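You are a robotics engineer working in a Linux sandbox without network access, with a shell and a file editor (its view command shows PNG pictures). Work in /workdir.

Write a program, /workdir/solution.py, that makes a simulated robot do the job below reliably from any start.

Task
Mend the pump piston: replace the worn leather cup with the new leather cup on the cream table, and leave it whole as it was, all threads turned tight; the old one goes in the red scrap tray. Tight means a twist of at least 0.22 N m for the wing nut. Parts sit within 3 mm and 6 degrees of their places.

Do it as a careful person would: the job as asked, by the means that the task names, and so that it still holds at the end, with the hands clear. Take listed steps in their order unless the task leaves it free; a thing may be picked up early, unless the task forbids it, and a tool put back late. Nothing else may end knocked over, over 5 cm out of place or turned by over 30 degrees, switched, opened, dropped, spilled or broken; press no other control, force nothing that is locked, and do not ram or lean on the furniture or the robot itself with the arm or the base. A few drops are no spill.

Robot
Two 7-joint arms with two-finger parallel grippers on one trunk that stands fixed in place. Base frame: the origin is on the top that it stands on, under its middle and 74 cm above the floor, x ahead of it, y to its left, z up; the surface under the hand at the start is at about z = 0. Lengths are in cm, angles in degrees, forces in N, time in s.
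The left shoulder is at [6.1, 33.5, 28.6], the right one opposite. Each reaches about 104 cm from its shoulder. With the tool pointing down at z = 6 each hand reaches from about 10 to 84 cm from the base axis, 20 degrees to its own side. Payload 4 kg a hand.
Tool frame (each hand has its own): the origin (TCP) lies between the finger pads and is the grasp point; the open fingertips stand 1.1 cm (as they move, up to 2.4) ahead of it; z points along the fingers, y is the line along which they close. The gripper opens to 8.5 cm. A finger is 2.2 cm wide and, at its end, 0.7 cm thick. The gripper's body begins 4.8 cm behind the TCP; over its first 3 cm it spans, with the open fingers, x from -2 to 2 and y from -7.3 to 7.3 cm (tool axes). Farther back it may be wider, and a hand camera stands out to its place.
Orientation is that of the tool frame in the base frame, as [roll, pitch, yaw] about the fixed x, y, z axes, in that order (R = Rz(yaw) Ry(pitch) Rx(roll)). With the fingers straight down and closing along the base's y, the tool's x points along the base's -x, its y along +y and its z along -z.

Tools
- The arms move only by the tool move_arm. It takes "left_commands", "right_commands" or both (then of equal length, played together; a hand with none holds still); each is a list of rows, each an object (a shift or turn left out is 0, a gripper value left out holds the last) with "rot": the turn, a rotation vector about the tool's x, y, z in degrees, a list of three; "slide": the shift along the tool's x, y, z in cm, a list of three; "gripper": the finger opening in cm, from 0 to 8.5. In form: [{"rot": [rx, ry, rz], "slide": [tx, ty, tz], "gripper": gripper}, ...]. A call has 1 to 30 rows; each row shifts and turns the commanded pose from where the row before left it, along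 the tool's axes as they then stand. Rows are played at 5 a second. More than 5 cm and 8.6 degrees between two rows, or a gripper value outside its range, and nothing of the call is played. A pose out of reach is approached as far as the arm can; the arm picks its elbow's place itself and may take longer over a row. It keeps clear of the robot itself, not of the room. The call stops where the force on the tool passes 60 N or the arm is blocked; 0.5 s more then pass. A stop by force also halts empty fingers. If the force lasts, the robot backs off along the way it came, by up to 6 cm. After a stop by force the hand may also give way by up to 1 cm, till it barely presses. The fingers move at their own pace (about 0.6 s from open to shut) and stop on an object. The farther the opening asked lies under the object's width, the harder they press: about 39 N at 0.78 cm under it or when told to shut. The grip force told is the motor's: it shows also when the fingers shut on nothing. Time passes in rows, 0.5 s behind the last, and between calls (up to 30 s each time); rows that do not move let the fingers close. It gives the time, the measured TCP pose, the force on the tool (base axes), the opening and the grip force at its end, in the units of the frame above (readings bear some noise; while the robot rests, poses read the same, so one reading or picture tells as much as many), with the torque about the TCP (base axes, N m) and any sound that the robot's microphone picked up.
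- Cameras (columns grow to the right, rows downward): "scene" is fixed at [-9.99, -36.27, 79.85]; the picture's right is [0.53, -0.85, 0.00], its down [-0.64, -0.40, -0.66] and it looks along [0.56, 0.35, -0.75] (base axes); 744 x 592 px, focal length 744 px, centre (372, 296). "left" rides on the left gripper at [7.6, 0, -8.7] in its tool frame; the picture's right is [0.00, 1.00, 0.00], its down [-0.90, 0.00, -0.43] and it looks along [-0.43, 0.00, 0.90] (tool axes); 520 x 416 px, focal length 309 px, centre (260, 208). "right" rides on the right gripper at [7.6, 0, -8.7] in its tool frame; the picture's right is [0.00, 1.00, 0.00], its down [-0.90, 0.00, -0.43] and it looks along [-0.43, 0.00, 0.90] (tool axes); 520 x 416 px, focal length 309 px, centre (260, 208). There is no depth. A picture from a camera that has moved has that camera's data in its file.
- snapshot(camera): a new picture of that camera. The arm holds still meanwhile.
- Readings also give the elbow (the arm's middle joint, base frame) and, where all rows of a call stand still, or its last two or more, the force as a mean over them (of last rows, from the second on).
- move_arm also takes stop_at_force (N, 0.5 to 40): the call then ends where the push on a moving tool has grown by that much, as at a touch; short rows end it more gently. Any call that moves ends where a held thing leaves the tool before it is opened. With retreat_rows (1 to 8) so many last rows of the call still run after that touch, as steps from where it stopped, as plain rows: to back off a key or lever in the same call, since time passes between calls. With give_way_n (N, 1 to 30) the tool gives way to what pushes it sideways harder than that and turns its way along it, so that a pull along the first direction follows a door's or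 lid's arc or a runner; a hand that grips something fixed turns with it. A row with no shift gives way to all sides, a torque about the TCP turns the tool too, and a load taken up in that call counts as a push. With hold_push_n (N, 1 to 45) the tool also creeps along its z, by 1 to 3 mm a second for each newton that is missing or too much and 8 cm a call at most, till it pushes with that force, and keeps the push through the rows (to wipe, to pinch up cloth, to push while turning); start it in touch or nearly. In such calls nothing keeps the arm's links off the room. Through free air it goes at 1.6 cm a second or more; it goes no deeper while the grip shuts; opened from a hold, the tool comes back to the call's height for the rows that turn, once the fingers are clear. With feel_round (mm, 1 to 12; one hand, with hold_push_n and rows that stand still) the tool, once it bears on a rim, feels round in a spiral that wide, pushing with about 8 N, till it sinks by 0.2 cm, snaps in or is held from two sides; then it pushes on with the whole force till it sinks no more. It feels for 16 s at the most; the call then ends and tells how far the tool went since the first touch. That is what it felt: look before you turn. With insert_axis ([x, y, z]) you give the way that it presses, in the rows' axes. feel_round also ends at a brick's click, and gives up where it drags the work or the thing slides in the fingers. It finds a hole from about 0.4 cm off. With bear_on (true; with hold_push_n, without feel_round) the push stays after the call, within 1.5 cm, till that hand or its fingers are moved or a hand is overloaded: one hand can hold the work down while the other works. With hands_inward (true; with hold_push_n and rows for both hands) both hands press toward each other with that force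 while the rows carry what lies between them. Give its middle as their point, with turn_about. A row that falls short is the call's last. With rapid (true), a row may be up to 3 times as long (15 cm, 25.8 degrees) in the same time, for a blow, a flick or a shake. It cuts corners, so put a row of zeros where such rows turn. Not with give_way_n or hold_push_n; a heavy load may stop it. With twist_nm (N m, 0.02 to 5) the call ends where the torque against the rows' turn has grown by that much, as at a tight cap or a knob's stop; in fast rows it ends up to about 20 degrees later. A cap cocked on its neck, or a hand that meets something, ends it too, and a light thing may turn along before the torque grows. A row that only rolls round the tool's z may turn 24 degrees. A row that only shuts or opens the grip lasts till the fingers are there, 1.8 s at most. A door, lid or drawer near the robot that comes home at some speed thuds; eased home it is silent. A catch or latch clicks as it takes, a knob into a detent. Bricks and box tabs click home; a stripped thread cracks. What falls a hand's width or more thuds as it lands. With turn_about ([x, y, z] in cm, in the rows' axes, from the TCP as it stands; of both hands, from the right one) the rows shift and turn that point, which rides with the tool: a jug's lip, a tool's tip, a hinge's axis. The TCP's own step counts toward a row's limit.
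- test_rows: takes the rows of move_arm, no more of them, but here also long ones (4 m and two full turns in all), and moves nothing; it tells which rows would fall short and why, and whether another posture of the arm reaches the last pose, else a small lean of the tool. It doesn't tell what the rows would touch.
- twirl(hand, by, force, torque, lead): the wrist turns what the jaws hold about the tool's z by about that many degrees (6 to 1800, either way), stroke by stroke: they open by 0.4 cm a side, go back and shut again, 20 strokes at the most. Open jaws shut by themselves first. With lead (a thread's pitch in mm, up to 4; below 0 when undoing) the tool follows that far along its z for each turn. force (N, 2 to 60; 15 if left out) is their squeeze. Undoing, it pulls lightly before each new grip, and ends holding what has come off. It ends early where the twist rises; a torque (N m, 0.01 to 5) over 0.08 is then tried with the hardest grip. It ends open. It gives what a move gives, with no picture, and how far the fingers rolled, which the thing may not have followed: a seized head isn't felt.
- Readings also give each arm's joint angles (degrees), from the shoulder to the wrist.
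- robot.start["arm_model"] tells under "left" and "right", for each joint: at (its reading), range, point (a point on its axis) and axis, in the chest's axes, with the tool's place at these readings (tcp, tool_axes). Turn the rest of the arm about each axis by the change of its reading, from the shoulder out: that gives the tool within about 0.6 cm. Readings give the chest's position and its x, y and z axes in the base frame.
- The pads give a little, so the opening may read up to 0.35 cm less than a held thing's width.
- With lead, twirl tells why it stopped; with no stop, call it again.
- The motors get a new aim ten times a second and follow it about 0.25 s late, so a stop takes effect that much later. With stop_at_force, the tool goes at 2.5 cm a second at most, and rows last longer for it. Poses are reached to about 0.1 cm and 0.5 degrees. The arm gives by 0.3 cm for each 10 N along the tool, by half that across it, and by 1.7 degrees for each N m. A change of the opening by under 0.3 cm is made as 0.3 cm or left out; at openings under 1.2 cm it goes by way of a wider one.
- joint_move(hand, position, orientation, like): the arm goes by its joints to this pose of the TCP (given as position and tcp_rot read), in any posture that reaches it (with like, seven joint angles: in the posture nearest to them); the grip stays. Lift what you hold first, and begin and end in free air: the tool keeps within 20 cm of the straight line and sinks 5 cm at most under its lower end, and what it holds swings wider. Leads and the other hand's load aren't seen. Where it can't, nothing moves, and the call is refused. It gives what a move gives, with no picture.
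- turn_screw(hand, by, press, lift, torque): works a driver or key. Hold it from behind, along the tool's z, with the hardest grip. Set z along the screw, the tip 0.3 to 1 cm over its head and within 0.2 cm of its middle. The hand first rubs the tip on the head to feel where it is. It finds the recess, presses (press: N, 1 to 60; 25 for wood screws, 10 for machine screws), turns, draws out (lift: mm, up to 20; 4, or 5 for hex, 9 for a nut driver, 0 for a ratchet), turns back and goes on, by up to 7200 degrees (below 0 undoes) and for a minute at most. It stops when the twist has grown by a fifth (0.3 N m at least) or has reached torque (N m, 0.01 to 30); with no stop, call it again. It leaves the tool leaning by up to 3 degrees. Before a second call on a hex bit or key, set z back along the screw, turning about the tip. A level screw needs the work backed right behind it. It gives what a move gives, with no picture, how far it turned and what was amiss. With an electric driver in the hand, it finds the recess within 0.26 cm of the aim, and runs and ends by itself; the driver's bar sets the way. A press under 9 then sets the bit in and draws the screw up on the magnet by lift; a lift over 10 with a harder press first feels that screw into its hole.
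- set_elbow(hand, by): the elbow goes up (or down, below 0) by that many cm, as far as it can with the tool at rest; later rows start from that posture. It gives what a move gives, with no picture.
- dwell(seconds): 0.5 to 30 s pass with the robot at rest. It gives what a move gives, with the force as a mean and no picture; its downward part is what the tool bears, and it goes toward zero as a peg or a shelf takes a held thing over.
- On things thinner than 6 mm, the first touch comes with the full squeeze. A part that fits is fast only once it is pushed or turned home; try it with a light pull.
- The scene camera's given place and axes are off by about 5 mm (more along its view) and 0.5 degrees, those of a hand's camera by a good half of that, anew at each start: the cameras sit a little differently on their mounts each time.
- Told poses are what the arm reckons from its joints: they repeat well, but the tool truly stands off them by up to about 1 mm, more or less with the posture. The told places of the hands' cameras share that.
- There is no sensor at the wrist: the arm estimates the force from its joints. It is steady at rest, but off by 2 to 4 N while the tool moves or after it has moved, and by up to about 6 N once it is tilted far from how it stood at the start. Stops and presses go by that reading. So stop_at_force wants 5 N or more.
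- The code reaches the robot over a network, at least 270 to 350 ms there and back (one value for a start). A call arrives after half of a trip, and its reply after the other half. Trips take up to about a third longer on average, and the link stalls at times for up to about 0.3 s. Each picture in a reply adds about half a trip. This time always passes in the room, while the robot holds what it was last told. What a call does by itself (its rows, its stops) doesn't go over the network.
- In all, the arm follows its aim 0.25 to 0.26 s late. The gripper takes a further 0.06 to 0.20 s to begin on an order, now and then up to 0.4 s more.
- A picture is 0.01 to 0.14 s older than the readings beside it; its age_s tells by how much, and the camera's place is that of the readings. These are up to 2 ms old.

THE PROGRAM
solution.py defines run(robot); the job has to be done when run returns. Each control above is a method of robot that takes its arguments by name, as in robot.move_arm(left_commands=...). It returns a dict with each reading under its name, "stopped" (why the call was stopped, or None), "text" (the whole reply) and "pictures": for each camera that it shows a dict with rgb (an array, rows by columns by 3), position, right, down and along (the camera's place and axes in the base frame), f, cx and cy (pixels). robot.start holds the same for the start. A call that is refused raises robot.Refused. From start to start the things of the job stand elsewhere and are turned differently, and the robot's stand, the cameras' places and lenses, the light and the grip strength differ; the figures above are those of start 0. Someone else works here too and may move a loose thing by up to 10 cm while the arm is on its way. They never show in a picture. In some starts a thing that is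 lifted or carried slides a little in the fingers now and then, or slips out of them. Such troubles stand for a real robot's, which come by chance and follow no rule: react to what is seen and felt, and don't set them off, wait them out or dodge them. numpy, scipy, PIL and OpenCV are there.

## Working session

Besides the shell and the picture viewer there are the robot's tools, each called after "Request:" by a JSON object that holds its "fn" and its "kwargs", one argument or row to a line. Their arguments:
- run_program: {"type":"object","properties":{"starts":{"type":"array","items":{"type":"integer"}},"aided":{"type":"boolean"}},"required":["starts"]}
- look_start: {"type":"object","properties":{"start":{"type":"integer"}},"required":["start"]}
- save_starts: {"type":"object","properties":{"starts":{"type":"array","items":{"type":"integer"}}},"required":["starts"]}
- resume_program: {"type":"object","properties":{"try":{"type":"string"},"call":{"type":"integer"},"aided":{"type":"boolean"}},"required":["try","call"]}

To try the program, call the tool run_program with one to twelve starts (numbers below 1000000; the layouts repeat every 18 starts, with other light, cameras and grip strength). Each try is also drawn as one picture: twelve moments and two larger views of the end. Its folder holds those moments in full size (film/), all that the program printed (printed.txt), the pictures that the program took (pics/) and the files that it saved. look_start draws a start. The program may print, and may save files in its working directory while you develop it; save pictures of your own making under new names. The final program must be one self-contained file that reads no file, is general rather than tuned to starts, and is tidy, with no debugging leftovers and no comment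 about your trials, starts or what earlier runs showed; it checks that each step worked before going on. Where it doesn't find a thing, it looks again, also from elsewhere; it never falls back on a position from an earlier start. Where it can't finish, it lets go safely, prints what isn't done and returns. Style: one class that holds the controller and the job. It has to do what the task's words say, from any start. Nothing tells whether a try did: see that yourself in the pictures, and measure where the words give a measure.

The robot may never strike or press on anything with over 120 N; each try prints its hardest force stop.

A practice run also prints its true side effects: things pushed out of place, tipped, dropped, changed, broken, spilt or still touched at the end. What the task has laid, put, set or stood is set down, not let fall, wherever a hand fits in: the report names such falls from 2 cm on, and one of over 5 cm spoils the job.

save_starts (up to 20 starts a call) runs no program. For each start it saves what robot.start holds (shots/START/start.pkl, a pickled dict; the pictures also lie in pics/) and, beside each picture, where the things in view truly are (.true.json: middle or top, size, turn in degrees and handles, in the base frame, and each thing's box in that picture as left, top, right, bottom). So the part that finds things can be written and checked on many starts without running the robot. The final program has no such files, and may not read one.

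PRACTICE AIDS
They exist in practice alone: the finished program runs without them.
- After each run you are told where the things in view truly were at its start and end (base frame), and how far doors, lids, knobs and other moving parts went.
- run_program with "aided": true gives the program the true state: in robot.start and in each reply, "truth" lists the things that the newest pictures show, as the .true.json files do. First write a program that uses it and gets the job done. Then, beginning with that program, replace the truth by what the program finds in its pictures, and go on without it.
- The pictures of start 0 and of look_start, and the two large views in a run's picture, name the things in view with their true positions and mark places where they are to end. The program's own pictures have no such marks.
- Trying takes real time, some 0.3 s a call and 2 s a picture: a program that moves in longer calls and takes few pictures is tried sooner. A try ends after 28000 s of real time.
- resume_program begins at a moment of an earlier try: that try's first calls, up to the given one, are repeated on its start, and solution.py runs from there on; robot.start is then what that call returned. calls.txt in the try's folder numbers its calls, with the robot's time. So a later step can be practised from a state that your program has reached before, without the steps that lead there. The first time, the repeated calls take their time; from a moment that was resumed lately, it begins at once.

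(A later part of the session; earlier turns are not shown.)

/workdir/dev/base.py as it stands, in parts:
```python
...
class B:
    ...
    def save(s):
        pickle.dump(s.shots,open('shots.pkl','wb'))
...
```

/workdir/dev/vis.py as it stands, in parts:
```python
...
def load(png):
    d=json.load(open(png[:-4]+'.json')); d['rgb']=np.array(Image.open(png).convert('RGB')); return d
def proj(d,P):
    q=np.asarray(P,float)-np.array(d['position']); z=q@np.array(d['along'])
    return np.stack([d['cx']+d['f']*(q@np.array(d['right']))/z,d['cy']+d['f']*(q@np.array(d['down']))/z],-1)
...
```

```bash
cd /workdir; for s in 0 1 2 3 4 5 6 7 8 9 11 13; do echo "== $s"; python - <<E
import re
L=open('runs/012_start$s/printed.txt').read().split('\n')
seen=None
for i,l in enumerate(L):
    if '** held' in l:
        n=l.split('rel')[0]
        prev=L[i-1]
        if not ('grip' in prev or 'pull' in prev): print(prev.split('[')[0], l[:130])
    elif '** moved' in l and '11.6]' not in l or 'LOST' in l or ' feel ' in l: print(l[:150] if ' feel ' not in l else l[:45]+l[l.find('touch:'):][:32])
    elif 'out of reach' in l: print(l[:40], l[l.find('out of reach')+45:][:130])
    elif ' run ' in l and 'stopped' in l: print(l[:170])
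E
done; du -sh runs; df -h . | tail -1
```

```text
== 0
150 over 265.8    ** held leather cup rel [0.16 0.04 1.45] tilt 0 yaw -29.0 at [35.1, -6.4, 13.0] t 265.8
158 feel 281.8 [34.96, -6.62, 9.09] psi -122 touch: [-0.02, 0.02, -2.22]', 's
252 run 474.8 [35.0, -6.6, 12.25] psi -45 F [0.6, -1.0, 0.7] M [0.1, -0.04, -0.1] 1.95 38.8 j7 63.8 el [28.39, -29.3, 64.01] ['stopped in row 3 (right hand): the torque g
== 1
127 over 238.3 [68.0, 2.65, 15.53] psi - n: row 7 (row 7: joint 4 at its end (1 is at the shoulder); short by 4.1 cm and 7.0 degrees)']
129 sink 241.7 [69.14, 2.83, 11.55] psi  n: row 2 (row 2: joint 4 at its end (1 is at the shoulder); short by 2.1 cm and 1.0 degrees)']
131 touch 252.9 [70.56, 3.0, 5.52] psi - n: row 15 (row 15: joint 4 at its end (1 is at the shoulder); short by 0.3 cm and 0.0 degrees)']
  ** moved worn leather cup [70.8  3.   3. ] -> [70.8  3.   1.2] tilt 0 yaw 43.0 t 257.6
135 up 259.2 [70.73, 2.98, 4.64] psi -91 n: row 1 (row 1: joint 4 at its end (1 is at the shoulder); short by 2.8 cm and 1.0 degrees)']
137 rise 261.5 [70.67, 2.9, 6.72] psi -9 n: row 1 (row 1: joint 4 at its end (1 is at the shoulder); short by 1.1 cm and 0.0 degrees)']
159 feel 295.6 [45.02, -1.51, 8.93] psi 169 Ftouch: [-0.01, -0.05, -2.33]', '
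231 run 431.5 [45.03, -1.51, 12.66] psi -158 F [1.0, 0.9, 0.1] M [-0.35, 0.04, 0.08] 2.09 33.5 j7 18.8 el [16.59, -3.7, 56.9] ['stopped in row 5 (right hand): the torque 
== 2
  ** moved wing nut [40.  -6.5 11.7] -> [40.  -6.5 12. ] tilt 0 yaw 180.0 t 167.2
  ** moved leather cup [47.1  1.5  0.8] -> [48.6  0.1  0.8] tilt 0 yaw 132.0 t 242.5
  ** moved leather cup [48.6  0.1  0.8] -> [51.5 -2.6  0.8] tilt 0 yaw 134.0 t 242.5
  ** moved leather cup [51.5 -2.6  0.8] -> [54.3 -5.1  0.8] tilt 0 yaw 138.0 t 244.4
163 feel 275.4 [39.93, -6.49, 9.05] psi -124 touch: [-0.12, -0.01, -2.32]', '
189 feel 310.6 [40.01, -6.37, 10.93] psi -111touch: [-0.02, 0.1, -1.81]', 'st
223 run 363.2 [40.03, -6.52, 13.1] psi -45 F [-0.1, 0.8, 0.6] M [-0.18, -0.27, 0.04] 2.08 37.3 j7 63.9 el [31.99, -31.2, 61.59] ['stopped in row 3 (right hand): the torqu
== 3
  ** moved wing nut [45.  -1.5 11.7] -> [45.  -1.5 12. ] tilt 0 yaw 174.0 t 166.8
128 over 227.6 [67.9, 2.64, 15.38] psi - n: row 7 (row 7: joint 4 at its end (1 is at the shoulder); short by 4.1 cm and 6.0 degrees)']
130 sink 230.8 [69.15, 2.84, 11.48] psi  n: row 2 (row 2: joint 4 at its end (1 is at the shoulder); short by 2.1 cm and 1.0 degrees)']
130 sink 230.8    ** held worn leather cup rel [0.06 0.03 1.38] tilt 3 yaw 39.0 at [69.2, 2.9, 10.1] t 230.8
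132 touch 242.4 [70.5, 3.05, 5.55] psi - n: row 14 (row 14: joint 4 at its end (1 is at the shoulder); short by 0.3 cm and 1.0 degrees)']
  ** moved worn leather cup [70.6  3.1  3.3] -> [70.6  3.1  1.2] tilt 0 yaw 46.0 t 246.2
136 up 247.9 [70.67, 3.01, 4.89] psi -91 n: row 1 (row 1: joint 4 at its end (1 is at the shoulder); short by 2.6 cm and 1.0 degrees)']
138 rise 251.0 [70.47, 2.93, 6.88] psi - n: row 1 (row 1: joint 4 at its end (1 is at the shoulder); short by 1.0 cm and 0.0 degrees)']
160 thread 278.1    ** held leather cup rel [-0.07  0.    1.53] tilt 3 yaw 162.0 at [44.9, -1.5, 9.8] t 278.1
162 feel 287.3 [45.09, -1.47, 9.0] psi 170 F touch: [0.1, 0.06, -0.05]', 'sto
162 feel 287.3    ** held leather cup rel [-0.08  0.04  1.4 ] tilt 0 yaw 161.0 at [45.0, -1.5, 7.6] t 287.3
222 run 376.5 [44.99, -1.51, 12.96] psi -151 F [0.2, -1.4, -0.2] M [0.03, -0.11, 0.04] 2.08 26.8 j7 23.8 el [16.8, -4.57, 57.7] ['stopped in row 5 (right hand): the torqu
== 4
  ** moved wing nut [45.  -6.5 11.7] -> [44.9 -6.5 12. ] tilt 0 yaw 176.0 t 169.1
126 over 230.0 [70.39, -1.81, 15.43] psi n: row 17 (row 17: joint 4 at its end (1 is at the shoulder); short by 1.6 cm and 7.0 degrees)']
134 rise 241.0 [71.83, -1.67, 9.92] psi  n: row 1 (row 1: joint 4 at its end (1 is at the shoulder); short by 3.6 cm and 1.0 degrees)']
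  ** moved leather cup [ 32.7 -14.6   0.8] -> [ 28.4 -12.5   0.8] tilt 0 yaw -34.0 t 251.2
  ** moved leather cup [ 28.4 -12.5   0.8] -> [ 26.1 -11.4   0.8] tilt 0 yaw -35.0 t 252.2
165 thread 280.9    ** held leather cup rel [-0.06 -0.09  1.51] tilt 3 yaw -47.0 at [45.0, -6.4, 9.8] t 280.9
167 feel 299.2 [44.91, -6.6, 8.53] psi -137 Ftouch: [-0.13, -0.15, -0.6]', 's
167 feel 299.2    ** held leather cup rel [ 0.13 -0.02  0.93] tilt 0 yaw -47.0 at [45.0, -6.5, 7.6] t 299.2
192 feel 335.9 [45.0, -6.59, 10.93] psi -137 touch: [0.0, -0.17, -1.84]', 'st
263 run 489.9 [44.98, -6.36, 12.19] psi -70 F [-1.0, 0.9, 0.6] M [-0.11, -0.19, 0.14] 1.99 31.6 j7 57.1 el [30.42, -26.7, 62.3] ['stopped in row 3 (right hand): the torqu
== 5
157 thread 268.5    ** held leather cup rel [0.01 0.05 1.37] tilt 6 yaw -61.0 at [28.5, 5.1, 9.9] t 268.5
159 feel 274.4 [28.46, 5.11, 9.09] psi -106 Ftouch: [-0.04, -0.03, -2.13]', '
185 feel 308.3 [28.49, 5.08, 10.93] psi -85 Ftouch: [0.01, 0.12, -1.81]', 'st
256 run 469.7 [28.41, 5.08, 12.21] psi -42 F [-1.0, 2.1, -1.7] M [0.02, -0.14, -0.01] 2.0 26.5 j7 50.7 el [27.9, -19.9, 62.09] ['stopped in row 4 (right hand): the torque
== 6
89 over 173.3    ** held wing nut rel [ 2.5  -3.29 14.64] tilt 128 yaw 40.0 at [40.2, -14.3, 0.9] t 173.3
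LOST wing nut {'name': 'wing nut', 'centre': [40.2, -14.3, 0.9], 'size': [5.2, 2.1, 2.1], 'yaw': 40.0, 'tilt': 128, 'foot_top_z': [-0.6, 2.4]}
== 7
154 thread 260.4    ** held leather cup rel [-0.13 -0.    1.3 ] tilt 3 yaw 157.0 at [40.0, -6.6, 7.7] t 260.4
249 run 447.6 [39.98, -6.51, 12.23] psi -51 F [-2.0, -1.4, 0.9] M [0.12, -0.08, 0.07] 1.99 32.7 j7 66.6 el [29.3, -28.2, 63.31] ['stopped in row 2 (right hand): the torqu
== 8
  ** moved wing nut [45.  -1.5 11.7] -> [45.  -1.4 12. ] tilt 0 yaw 177.0 t 171.1
127 over 231.0 [67.98, 2.73, 15.44] psi  n: row 7 (row 7: joint 4 at its end (1 is at the shoulder); short by 4.1 cm and 6.0 degrees)']
129 sink 234.2 [69.11, 2.89, 11.5] psi - n: row 2 (row 2: joint 4 at its end (1 is at the shoulder); short by 2.1 cm and 1.0 degrees)']
131 touch 245.6 [70.51, 3.08, 5.2] psi - n: row 16 (row 16: joint 4 at its end (1 is at the shoulder); short by 0.3 cm and 1.0 degrees)']
  ** moved worn leather cup [70.7  3.1  2.9] -> [70.6  3.1  1.2] tilt 0 yaw 44.0 t 250.0
135 up 251.6 [70.69, 3.02, 4.42] psi -91 n: row 1 (row 1: joint 4 at its end (1 is at the shoulder); short by 2.9 cm and 1.0 degrees)']
137 rise 253.7 [70.53, 3.0, 6.46] psi -9 n: row 1 (row 1: joint 4 at its end (1 is at the shoulder); short by 1.1 cm and 0.0 degrees)']
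  ** moved leather cup [ 45.  -13.8   0.8] -> [ 41.7 -18.5   0.8] tilt 0 yaw 164.0 t 262.1
  ** moved leather cup [ 41.7 -18.5   0.8] -> [ 40.3 -20.4   0.8] tilt 0 yaw 164.0 t 262.1
165 feel 298.7 [45.05, -1.43, 8.68] psi 151 Ftouch: [0.01, 0.06, -0.26]', 'st
165 feel 298.7    ** held leather cup rel [-0.01  0.08  1.08] tilt 0 yaw 167.0 at [45.0, -1.5, 7.6] t 298.7
190 feel 329.7 [45.0, -1.54, 10.93] psi 152 Ftouch: [0.04, -0.05, -1.81]', 's
224 run 390.2 [45.02, -1.48, 12.97] psi 86 F [0.7, 1.1, -0.8] M [-0.04, -0.08, -0.1] 2.08 35.8 j7 -84.2 el [14.2, 3.5, 47.79] ['stopped in row 15 (right hand): the torque
== 9
  ** moved wing nut [40.  -6.5 11.7] -> [40.1 -6.5 12. ] tilt 0 yaw 157.0 t 175.3
243 run 443.9 [39.93, -6.52, 12.47] psi -36 F [-0.3, 0.0, -1.0] M [-0.04, 0.09, 0.09] 1.9 26.9 j7 71.5 el [32.59, -31.49, 61.2] ['stopped in row 2 (right hand): the torqu
== 11
  ** moved wing nut [ 30.8 -18.7  11.7] -> [ 30.8 -18.7  12. ] tilt 0 yaw 130.0 t 176.8
127 over 233.2    ** held worn leather cup rel [0.01 0.01 1.06] tilt 3 yaw -30.0 at [53.3, -34.3, 14.4] t 233.2
  ** moved leather cup [ 40.1 -12.5   0.8] -> [ 44.3 -20.2   0.8] tilt 0 yaw 160.0 t 251.5
162 feel 283.0 [30.79, -18.72, 8.97] psi -139touch: [0.05, -0.04, -2.31]', 's
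188 feel 316.1 [30.82, -18.72, 10.96] psi -14touch: [0.08, -0.05, -1.8]', 'st
259 run 468.5 [30.79, -18.71, 12.31] psi -58 F [-0.5, -0.3, 0.8] M [0.14, -0.15, 0.0] 2.01 23.0 j7 70.5 el [19.59, -33.81, 68.39] ['stopped in row 3 (right hand): the tor
== 13
  ** moved wing nut [28.5  5.  11.7] -> [28.5  5.  12. ] tilt 0 yaw 93.0 t 167.5
154 thread 259.1    ** held leather cup rel [ 0.01 -0.02  1.46] tilt 3 yaw -155.0 at [28.5, 5.1, 9.8] t 259.1
156 feel 265.0 [28.5, 5.0, 8.93] psi -107 F [touch: [-0.02, -0.07, -2.33]', '
156 feel 265.0    ** held leather cup rel [ 0.01 -0.01  1.33] tilt 0 yaw -154.0 at [28.5, 5.0, 7.6] t 265.0
250 run 448.5 [28.6, 4.96, 12.34] psi -19 F [-0.2, 0.7, 1.3] M [-0.32, 0.0, 0.14] 2.01 27.7 j7 72.4 el [29.01, -20.71, 61.6] ['stopped in row 3 (right hand): the torque g
972M	runs
/dev/vda        252G  2.4G   79G   3% /
```

```bash
cd /workdir; cat > dev/data.py <<'E'
import pickle,glob,numpy as np,cv2,os
from PIL import Image, ImageDraw
def shots(run):
    return pickle.load(open(f'{run}/shots.pkl','rb'))
def runs(*pre): 
    return sorted([r for p in pre for r in glob.glob(f'/workdir/runs/{p}_start*') if os.path.exists(r+'/shots.pkl')],key=lambda r:(r.split('/')[-1][:3],int(r.split('start')[-1])))
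def grid(ims,cols,out='/tmp/a.png',labels=None,scale=1):
    ims=[Image.fromarray(i) for i in ims]; ims=[i.resize((int(i.width*scale),int(i.height*scale)),Image.LANCZOS) for i in ims]
    w=max(i.width for i in ims); h=max(i.height for i in ims)
    W=Image.new('RGB',(w*cols,h*((len(ims)+cols-1)//cols)))
    for k,i in enumerate(ims):
        if labels: ImageDraw.Draw(i).text((2,2),str(labels[k]),fill=(255,0,255))
        W.paste(i,((k%cols)*w,(k//cols)*h))
    W.save(out)
E
cat > /tmp/o.py <<'E'
import sys; sys.path.insert(0,'dev')
from data import *
tags=['piston','low leather cup','aimed leather cup','low brass follower','aimed brass follower','low wing nut','aimed wing nut','laid worn leather cup','fitted leather cup']
ims=[];lab=[]
for r in runs('011','012'):
    S=shots(r)
    if len(S)<40: continue
    for t in tags:
        s=[x for x in S if x['tag']==t][-1]; y0=150 if 'aimed' in t else 95
        ims.append(s['pic']['rgb'][y0:y0+200,150:370]); lab.append(r.split('start')[-1])
grid(ims[:63],9,'/tmp/a.png',lab[:63]); grid(ims[63:],9,'/tmp/b.png',lab[63:])
E
python /tmp/o.py
```

```text
(no output)
```

View /tmp/a.png

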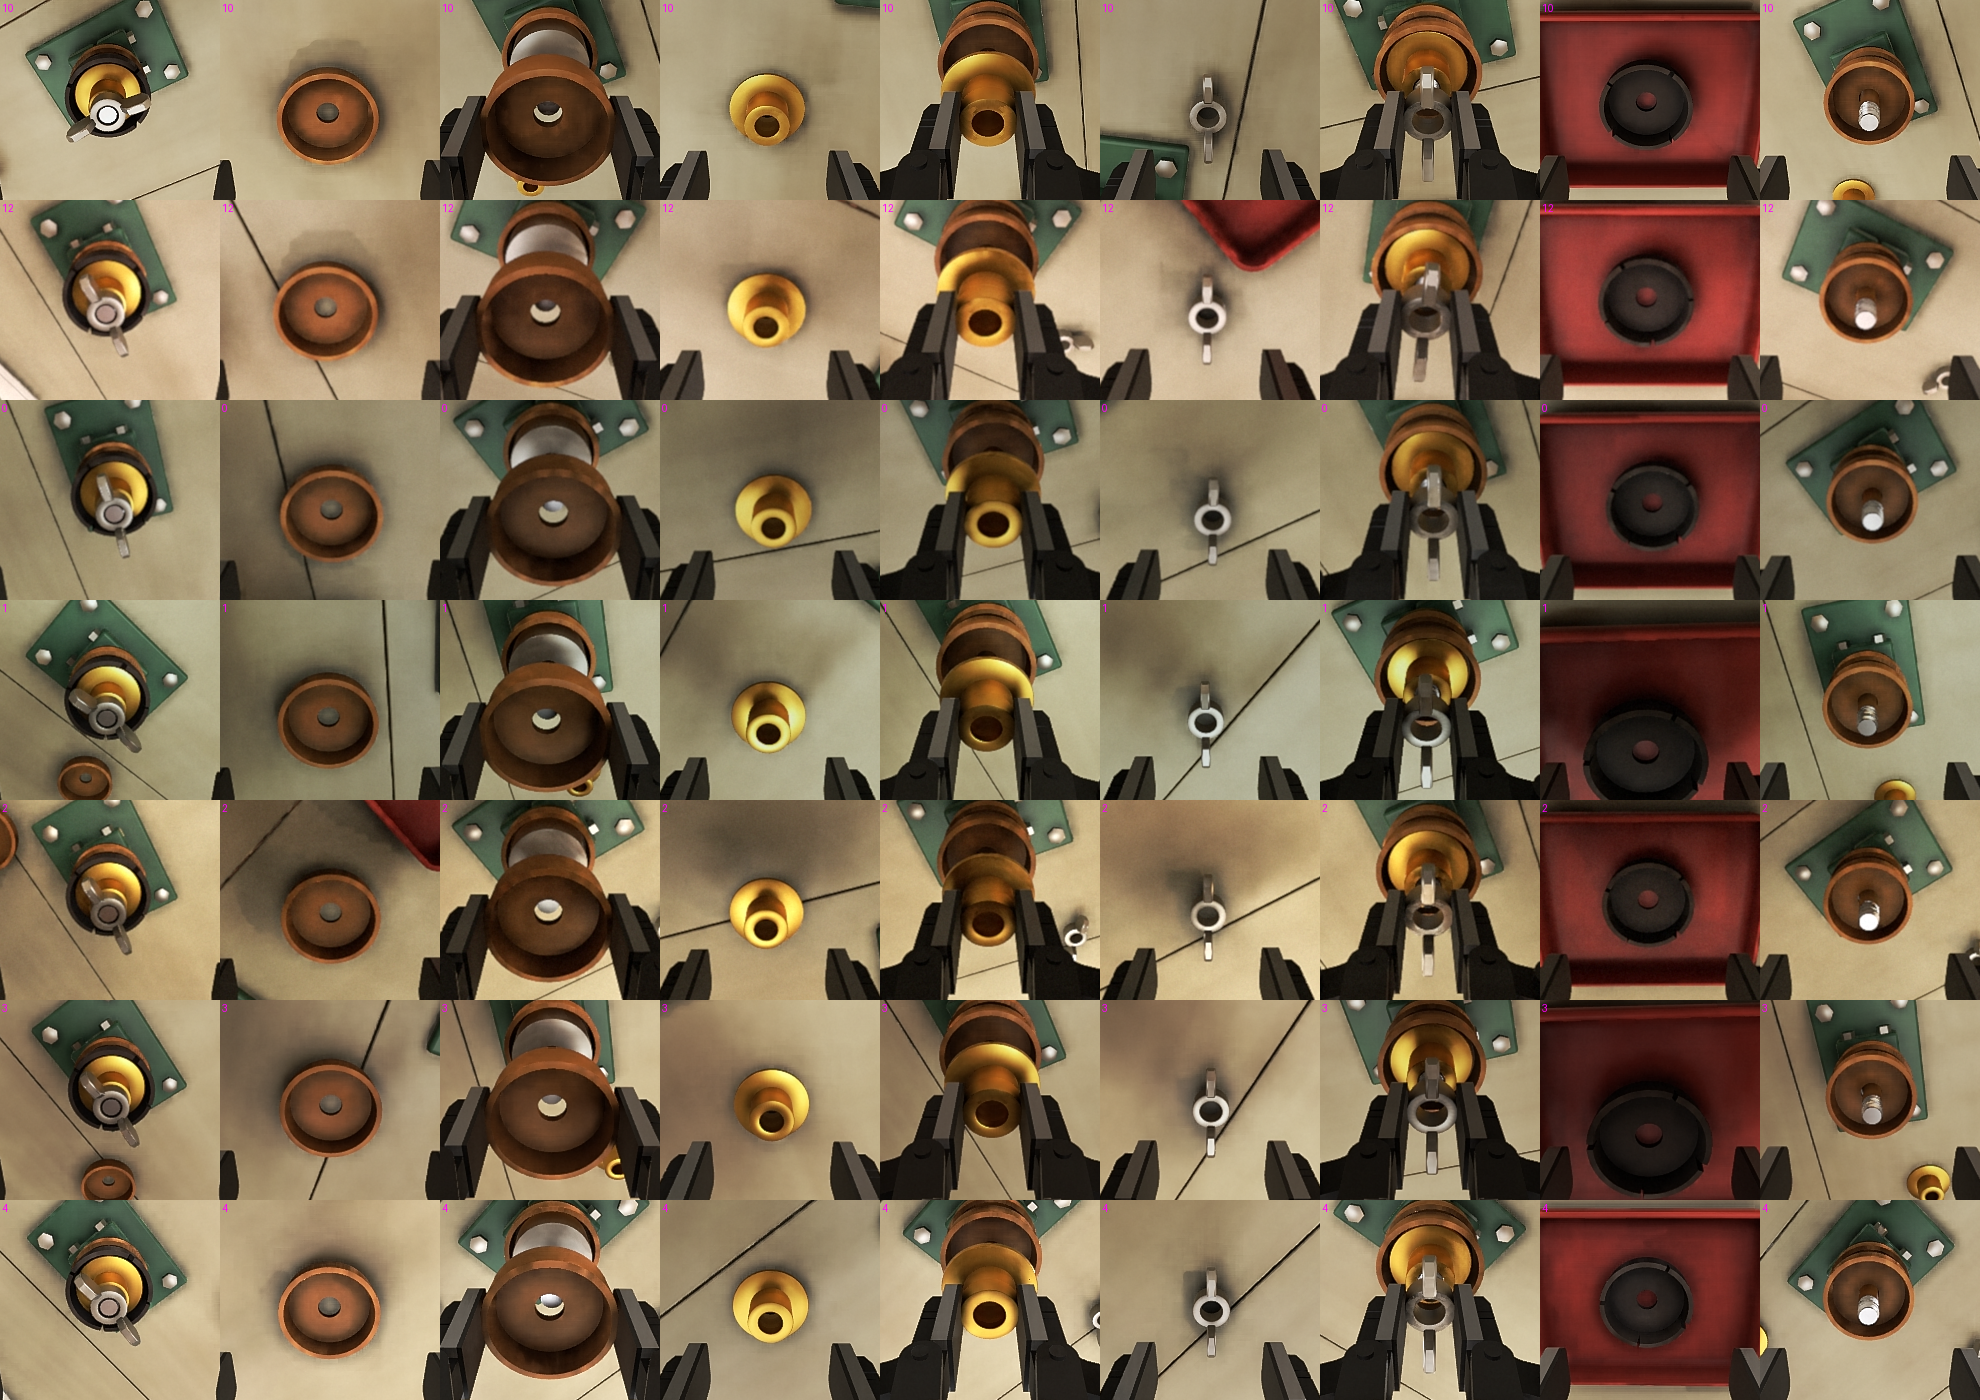

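View /tmp/b.png

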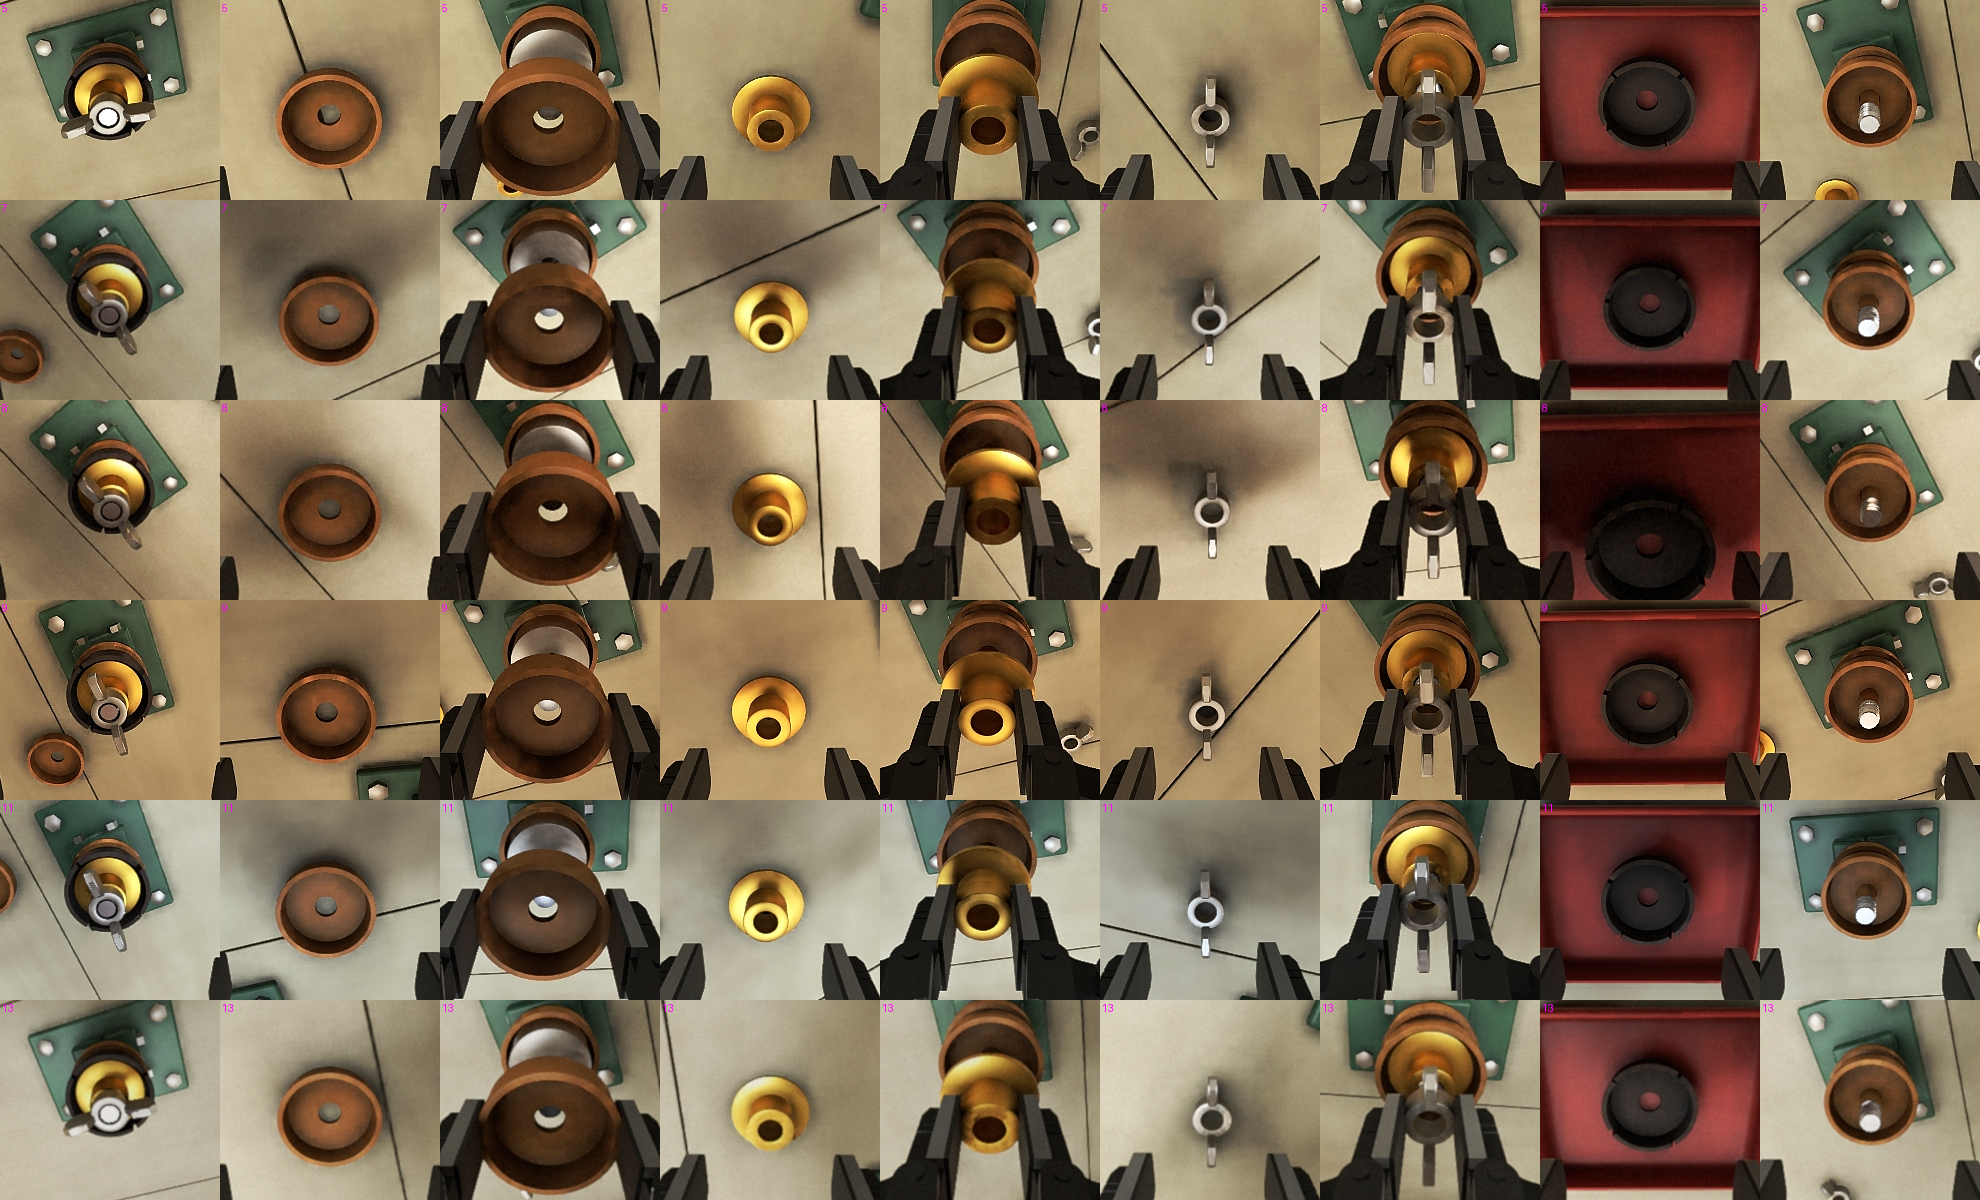

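```bash
cd /workdir; cat > /tmp/o.py <<'E'
import sys; sys.path.insert(0,'dev')
from data import *; from vis import *
ims=[];lab=[]
def crop(pic,P,h,out=450):
    u,v=proj(pic,P); r=h*pic['f']/((np.array(P)-pic['position'])@np.array(pic['along']))
    M=np.array([[out/2/r,0,out/2-u*out/2/r],[0,out/2/r,out/2-v*out/2/r]])
    return cv2.warpAffine(pic['rgb'],M,(out,out),flags=cv2.INTER_CUBIC)
S=shots('runs/012_start6')
for s in S[-5:]:
    if s['cam']=='right': ims.append(crop(s['pic'],s['truth']['wing nut']['centre'],3.3)); lab.append(s['tag'])
for f in sorted(glob.glob('runs/003_start0/pics/*right.png'))[1:3]:
    ims.append(crop(load(f),[35,-6.5,9.5],3.8)); lab.append(f)
S=shots('runs/012_start5')
for t,n in (('around wing nut','wing nut'),('raised wing nut','wing nut'),('around brass follower','brass follower'),('raised brass follower','brass follower'),('around leather cup','leather cup'),('raised leather cup','leather cup')):
    s=[x for x in S if x['tag']==t][0]; ims.append(crop(s['pic'],s['truth'][n]['centre'],3.5)); lab.append(t)
grid(ims,4,labels=lab)
E
python /tmp/o.py; ls runs/003_start0/pics
```

```text
000_left.json
000_left.png
000_right.json
000_right.png
000_scene.json
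000_scene.png
005_right.json
005_right.png
012_right.json
012_right.png
014_right.json
014_right.png
021_right.json
021_right.png
023_scene.json
023_scene.png
028_right.json
028_right.png
035_right.json
035_right.png
037_scene.json
037_scene.png
042_right.json
042_right.png
050_right.json
050_right.png
051_scene.json
051_scene.png
056_right.json
056_right.png
064_right.json
064_right.png
065_scene.json
065_scene.png
```

View /tmp/a.png

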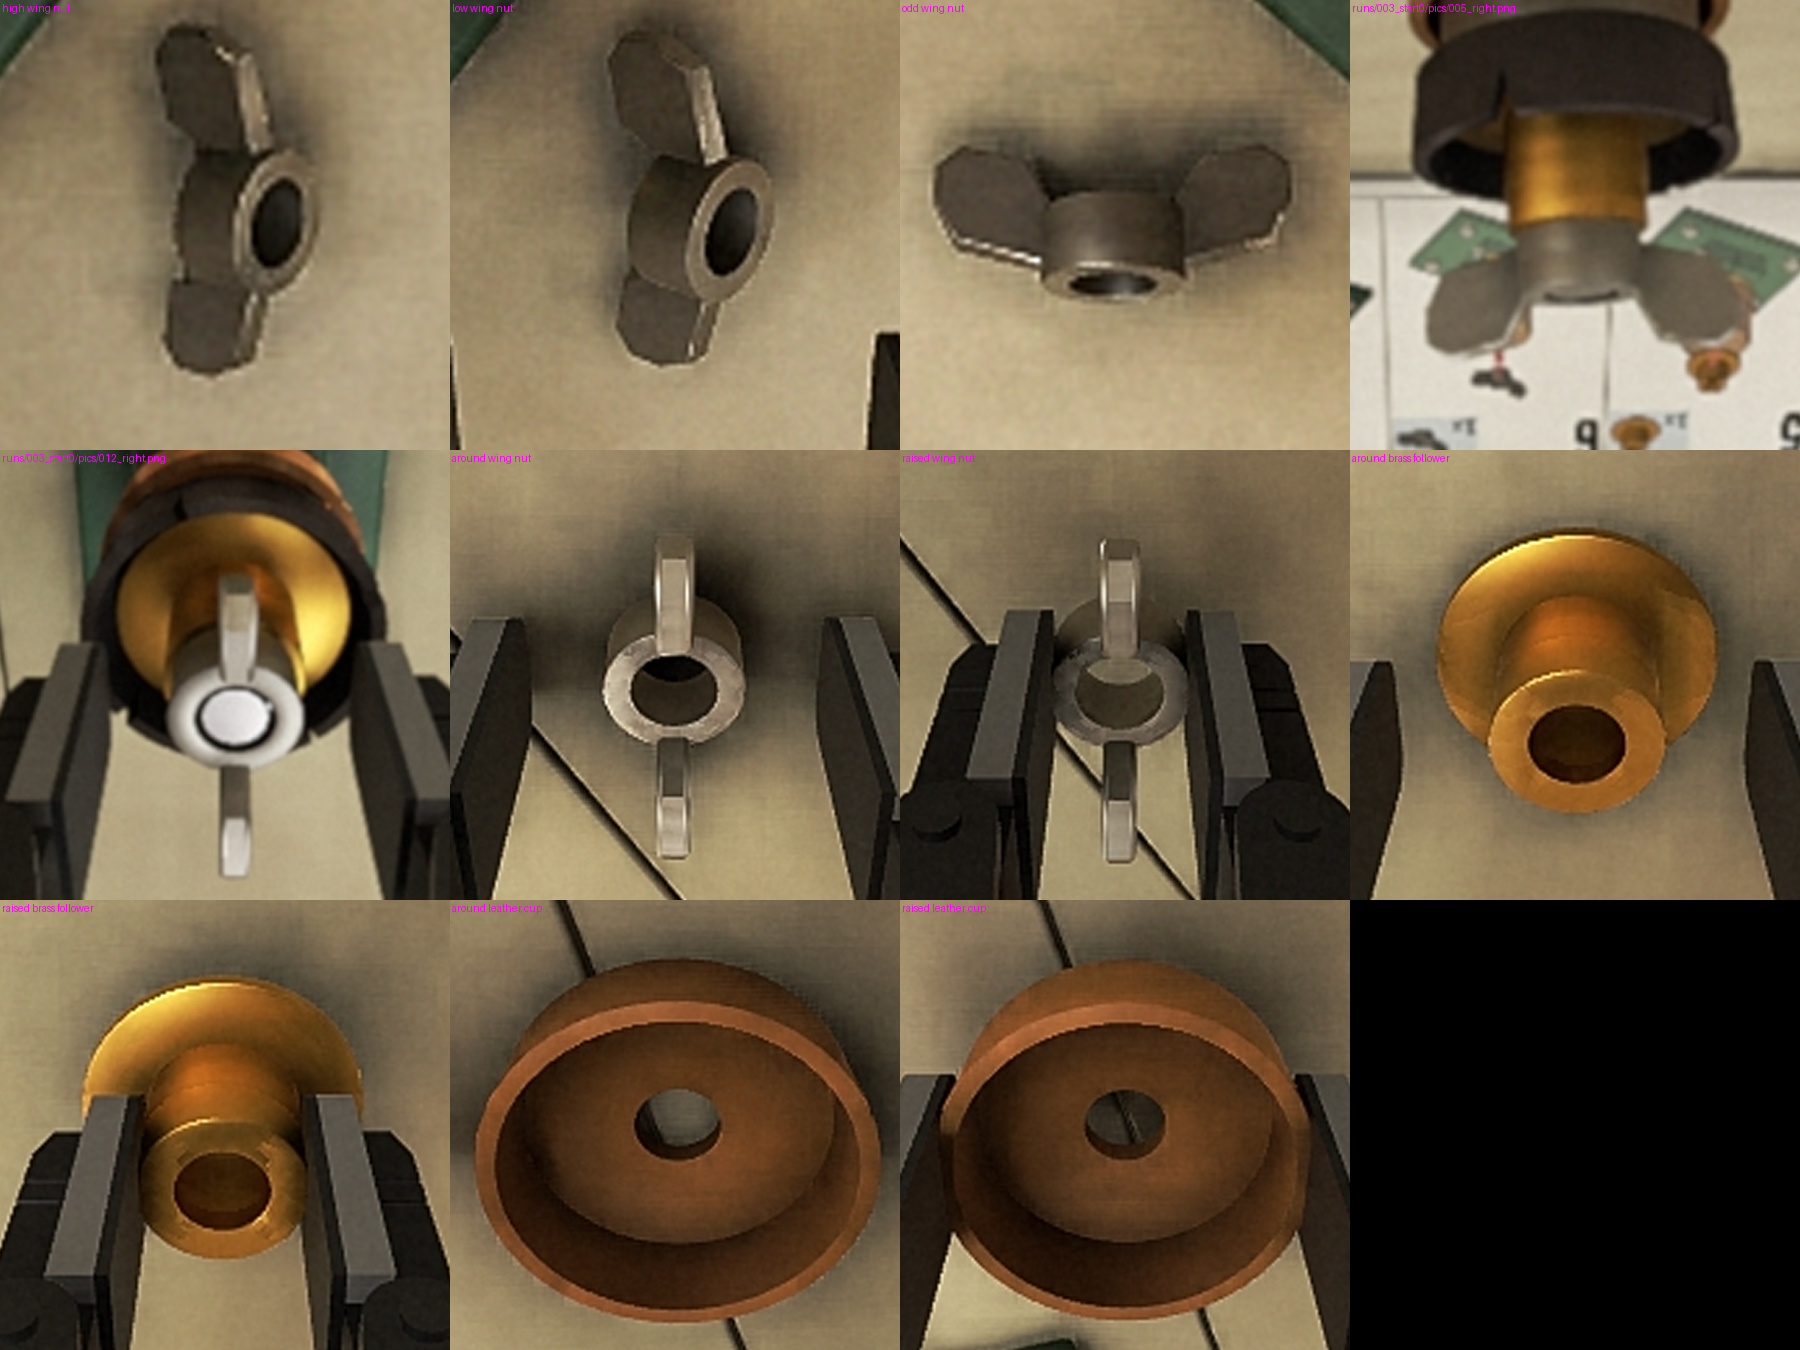

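```bash
cd /workdir; cat > dev/geo.py <<'E'
from types import SimpleNamespace

import cv2
import numpy as np
from scipy.ndimage import map_coordinates
from scipy.optimize import minimize
from scipy.spatial.transform import Rotation

UP = np.array([0.0, 0.0, 1.0])


def wrap(angle, period=360.0):
    return (angle + period / 2) % period - period / 2


def unit(v):
    return v / (np.linalg.norm(v, axis=-1, keepdims=True) + 1e-12)


def frame(place=(0, 0, 0), turn=(0, 0, 0)):
    """A 4x4 pose from a place and a rotation vector in degrees."""
    pose = np.eye(4)
    pose[:3, :3] = cv2.Rodrigues(np.radians(np.array(turn, float)))[0]
    pose[:3, 3] = place
    return pose


def apply(pose, points):
    return points @ pose[:3, :3].T + pose[:3, 3]


def inside_outline(outline):
    """A quick test of whether points of a plane lie well within a polygon."""
    outline, cell = np.array(outline, float), 0.02
    low = outline.min(0) - 5 * cell
    mask = np.zeros((np.ptp(outline, axis=0)[::-1] / cell + 11).astype(int), np.uint8)
    cv2.fillPoly(mask, [np.round((outline - low) / cell).astype(np.int32)], 1)
    mask = cv2.erode(mask, np.ones((5, 5), np.uint8)).astype(bool)
    return lambda a, b: mask[np.clip(((b - low[1]) / cell).astype(int), 0, mask.shape[0] - 1),
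                             np.clip(((a - low[0]) / cell).astype(int), 0, mask.shape[1] - 1)]


def line(a, b):
    """Points along an edge, each followed by the edge's direction."""
    a, b = np.array(a, float), np.array(b, float)
    count = max(1, round(np.linalg.norm(b - a) / 0.25))
    return np.hstack([a + np.outer((np.arange(count) + 0.5) / count, b - a), np.tile(unit(b - a), (count, 1))])


def circle(radius, z):
    angle = np.linspace(0, 2 * np.pi, int(16 + 16 * radius), endpoint=False)
    c, s = np.cos(angle), np.sin(angle)
    return np.stack([radius * c, radius * s, 0 * c + z, -s, c, 0 * c], 1)


def turned(profile):
    """A body of revolution about z, from its (radius, height) profile."""
    within = inside_outline(profile)
    return SimpleNamespace(
        edges=np.vstack([circle(r, z) for r, z in profile if r > 0]),
        walls=[(a, b) for a, b in zip(profile, profile[1:]) if b[1] > a[1]],
        solids=[lambda p: within(np.hypot(p[..., 0], p[..., 1]), p[..., 2])])


def slab(outline, low, high, axes=(0, 1, 2)):
    """A polygon in the first two of the axes, drawn out along the third."""
    within, order = inside_outline(outline), np.argsort(axes)
    rims = [np.array([(a, b, c) for a, b in outline])[:, order] for c in (low, high)]
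    return SimpleNamespace(
        edges=np.vstack([line(a, b) for rim in rims for a, b in zip(rim, np.roll(rim, 1, 0))]), walls=[],
        solids=[lambda p: within(p[..., axes[0]], p[..., axes[1]])
                & (np.abs(p[..., axes[2]] - (low + high) / 2) < (high - low) / 2 - 0.04)])


def joined(*shapes):
    return SimpleNamespace(edges=np.vstack([s.edges for s in shapes]), walls=sum((s.walls for s in shapes), []),
                           solids=sum((s.solids for s in shapes), []))


def box(x, y, at=(0, 0)):
    return [(at[0] + a * x / 2, at[1] + b * y / 2) for a, b in ((-1, -1), (1, -1), (1, 1), (-1, 1))]


def project(view, points):
    local = (points - view.pose[:3, 3]) @ view.pose[:3, :3]
    return view.centre + view.f * local[..., :2] / np.maximum(local[..., 2:], 1e-3)


def on_level(view, pixels, z):
    """Where the rays through these pixels meet the level z."""
    flat = (np.asarray(pixels, float) - view.centre) / view.f
    rays = np.concatenate([flat, np.ones_like(flat[..., :1])], -1) @ view.pose[:3, :3].T
    return view.pose[:3, 3] + rays * (z - view.pose[2, 3]) / np.minimum(rays[..., 2:], -1e-3)


def edge_field(rgb, blur):
    """Edge strength (0 to 1, by the local contrast) and doubled edge direction, as two layers."""
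    image = cv2.GaussianBlur(np.log(rgb.astype(np.float32) + 20), (0, 0), blur)
    gx, gy = (cv2.Scharr(image, cv2.CV_32F, *d, scale=1 / 32) for d in ((1, 0), (0, 1)))
    field = np.stack([(gx * gx - gy * gy).sum(2), (2 * gx * gy).sum(2)])
    size = np.sqrt(np.hypot(*field))
    local = cv2.GaussianBlur(cv2.dilate(size, np.ones((5, 5), np.uint8)), (0, 0), 1.5)
    return field / ((size + 1e-6) * (local + 0.03 / blur))


RAY_STEPS = 0.1 * 1.13 ** np.arange(42)


def hidden(points, eye, things):
    """Which points one of the (shape, pose) things hides from the eye."""
    way = points[:, None] + unit(eye - points)[:, None] * RAY_STEPS[:, None]
    covered = np.zeros(len(points), bool)
    for shape, pose in things:
        local = apply(np.linalg.inv(pose), way)
        for solid in shape.solids:
            covered |= solid(local).any(1)
    return covered


def outline(view, shape, pose, others=()):
    """The edges of a shape that a view shows: their points in the shape's frame and doubled normals in the picture."""
    eye = view.pose[:3, 3]
    x, y, z = apply(np.linalg.inv(pose), eye)
    edges = [shape.edges]
    for (r0, z0), (r1, z1) in shape.walls:
        reach = (r0 + (r1 - r0) * (z - z0) / (z1 - z0)) / (np.hypot(x, y) + 1e-6)
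        if abs(reach) < 1:
            for angle in np.arctan2(y, x) + np.array([-1, 1]) * np.arccos(reach):
                c, s = np.cos(angle), np.sin(angle)
                edges.append(line((r0 * c, r0 * s, z0), (r1 * c, r1 * s, z1)))
    edges = np.vstack(edges)
    points = apply(pose, edges[:, :3])
    pixels = project(view, points)
    along = project(view, points + 0.02 * edges[:, 3:] @ pose[:3, :3].T) - pixels
    shown = (np.abs(pixels - view.centre) < view.centre - 3).all(1)
    shown &= ~hidden(points, eye, [(shape, pose), *others, *view.covers])
    length = np.linalg.norm(along[shown], axis=1)
    u, v = unit(along[shown]).T
    return edges[shown, :3], np.stack([v * v - u * u, -2 * u * v]) * length / (length.sum() + 1e-9)


def match(field, pixels, normals):
    """How well edges lie on those of a picture, from about 0 to 1."""
    return sum(map_coordinates(layer, pixels.T[::-1], order=1) @ n for layer, n in zip(field, normals))


def make_view(picture,fix=np.eye(4)):
    pose = np.eye(4)
    pose[:3] = np.column_stack([picture[k] for k in ('right', 'down', 'along', 'position')])
    return SimpleNamespace(rgb=picture['rgb'], pose=pose@fix, told=pose, f=picture['f'], centre=np.array([picture['cx'], picture['cy']]) - 0.5,
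                           covers=[], fine=edge_field(picture['rgb'], 0.8), coarse=edge_field(picture['rgb'], 1.8))
def draw(view,items,P,h,out=450):
    u,v=project(view,np.array(P,float)); r=h*view.f/((np.array(P)-view.pose[:3,3])@view.pose[:3,2]); k=out/2/r
    im=cv2.warpAffine(view.rgb,np.array([[k,0,out/2-u*k],[0,k,out/2-v*k]]),(out,out),flags=cv2.INTER_CUBIC)
    for i,(sh,po) in enumerate(items):
        pts,_=outline(view,sh,po,[x for j,x in enumerate(items) if j!=i])
        for q in (project(view,apply(po,pts))-[u,v])*k+out/2: cv2.circle(im,tuple(int(x) for x in np.round(q*4)),4,(0,255,255),-1,cv2.LINE_AA,2)
    return im
E
cat > dev/dims.py <<'E'
from geo import *
D=dict(cup_r=2.8,cup_ri=2.5,cup_rf=2.5,cup_rb=2.8,cup_floor=.4,cup_hole=.67,fl_r=2.2,fl_t=.35,boss=1.2,fl_hole=.67,fl_top=2.4,hub=1.04,hub_h=1.1,nut_hole=.63,wing_t=.24,
 px=11.6,py=8.0,pz=.8,bx=4.7,by=2.9,br=.72,bz=1.2,sp_r=2.2,rod=.58,rod_top=10.6,
 w0x=1.0,w0z=.15,w1x=2.28,w1z=.6,w2x=2.6,w2z=1.15,w3x=2.6,w3z=1.55,w4x=2.4,w4z=1.95,w5x=2.0,w5z=2.1,w6x=1.5,w6z=2.0,w7x=.9,w7z=1.2)
def shapes(D):
    d=SimpleNamespace(**D); S={}
    S['cup']=turned([(d.cup_hole,0),(d.cup_rb,0),(d.cup_r,1.6),(d.cup_ri,1.6),(d.cup_rf,d.cup_floor),(d.cup_hole,d.cup_floor)])
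    S['fol']=turned([(d.fl_hole,0),(d.fl_r,0),(d.fl_r,d.fl_t),(d.boss,d.fl_t),(d.boss,d.fl_top),(d.fl_hole,d.fl_top)])
    W=[(D[f'w{i}x'],D[f'w{i}z']) for i in range(8)]
    S['nut']=joined(turned([(d.nut_hole,0),(d.hub,0),(d.hub,d.hub_h),(d.nut_hole,d.hub_h)]),*[slab([(s*x,z) for x,z in W],-d.wing_t,d.wing_t,(0,2,1)) for s in(1,-1)])
    hexa=lambda c:[(c[0]+d.br*np.sin(a),c[1]+d.br*np.cos(a)) for a in np.arange(6)*np.pi/3]
    S['plate']=joined(slab(box(d.px,d.py),0,d.pz),*[slab(hexa(c),d.pz,d.bz) for c in box(2*d.bx,2*d.by)])
    S['spacer']=turned([(0,0),(d.sp_r,0),(d.sp_r,2.2),(0,2.2)])
    S['rod']=turned([(0,0),(d.rod,0),(d.rod,d.rod_top),(0,d.rod_top)])
    return S
def stack(S,c,yaw,what):
    it=[('plate',0),('cup',4.2),('spacer',4.6),('rod',0)]+[('cup',6.8),('fol',7.2),('nut',9.6)][:what]
    return [(S[n],frame([c[0],c[1],z],[0,0,yaw])) for n,z in it]
E
cat > /tmp/o.py <<'E'
import sys; sys.path.insert(0,'dev')
from data import *; from dims import *
import time
S=shapes(D); ims=[]
for r in ('runs/012_start5','runs/012_start0'):
    sh=shots(r); t=sh[0]['truth']['wing nut']
    for s in sh:
        if s['tag'] in('piston','bare'):
            t0=time.time(); v=make_view(s['pic']); ims.append(draw(v,stack(S,t['centre'],t['yaw'],3 if s['tag']=='piston' else 0),[*t['centre'][:2],4],8)); print(time.time()-t0)
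grid(ims,4)
E
python /tmp/o.py
```

```text
0.09928488731384277
0.06654119491577148
0.06798458099365234
0.05732846260070801
0.06896328926086426
0.061189889907836914
0.0570979118347168
0.04816007614135742
```

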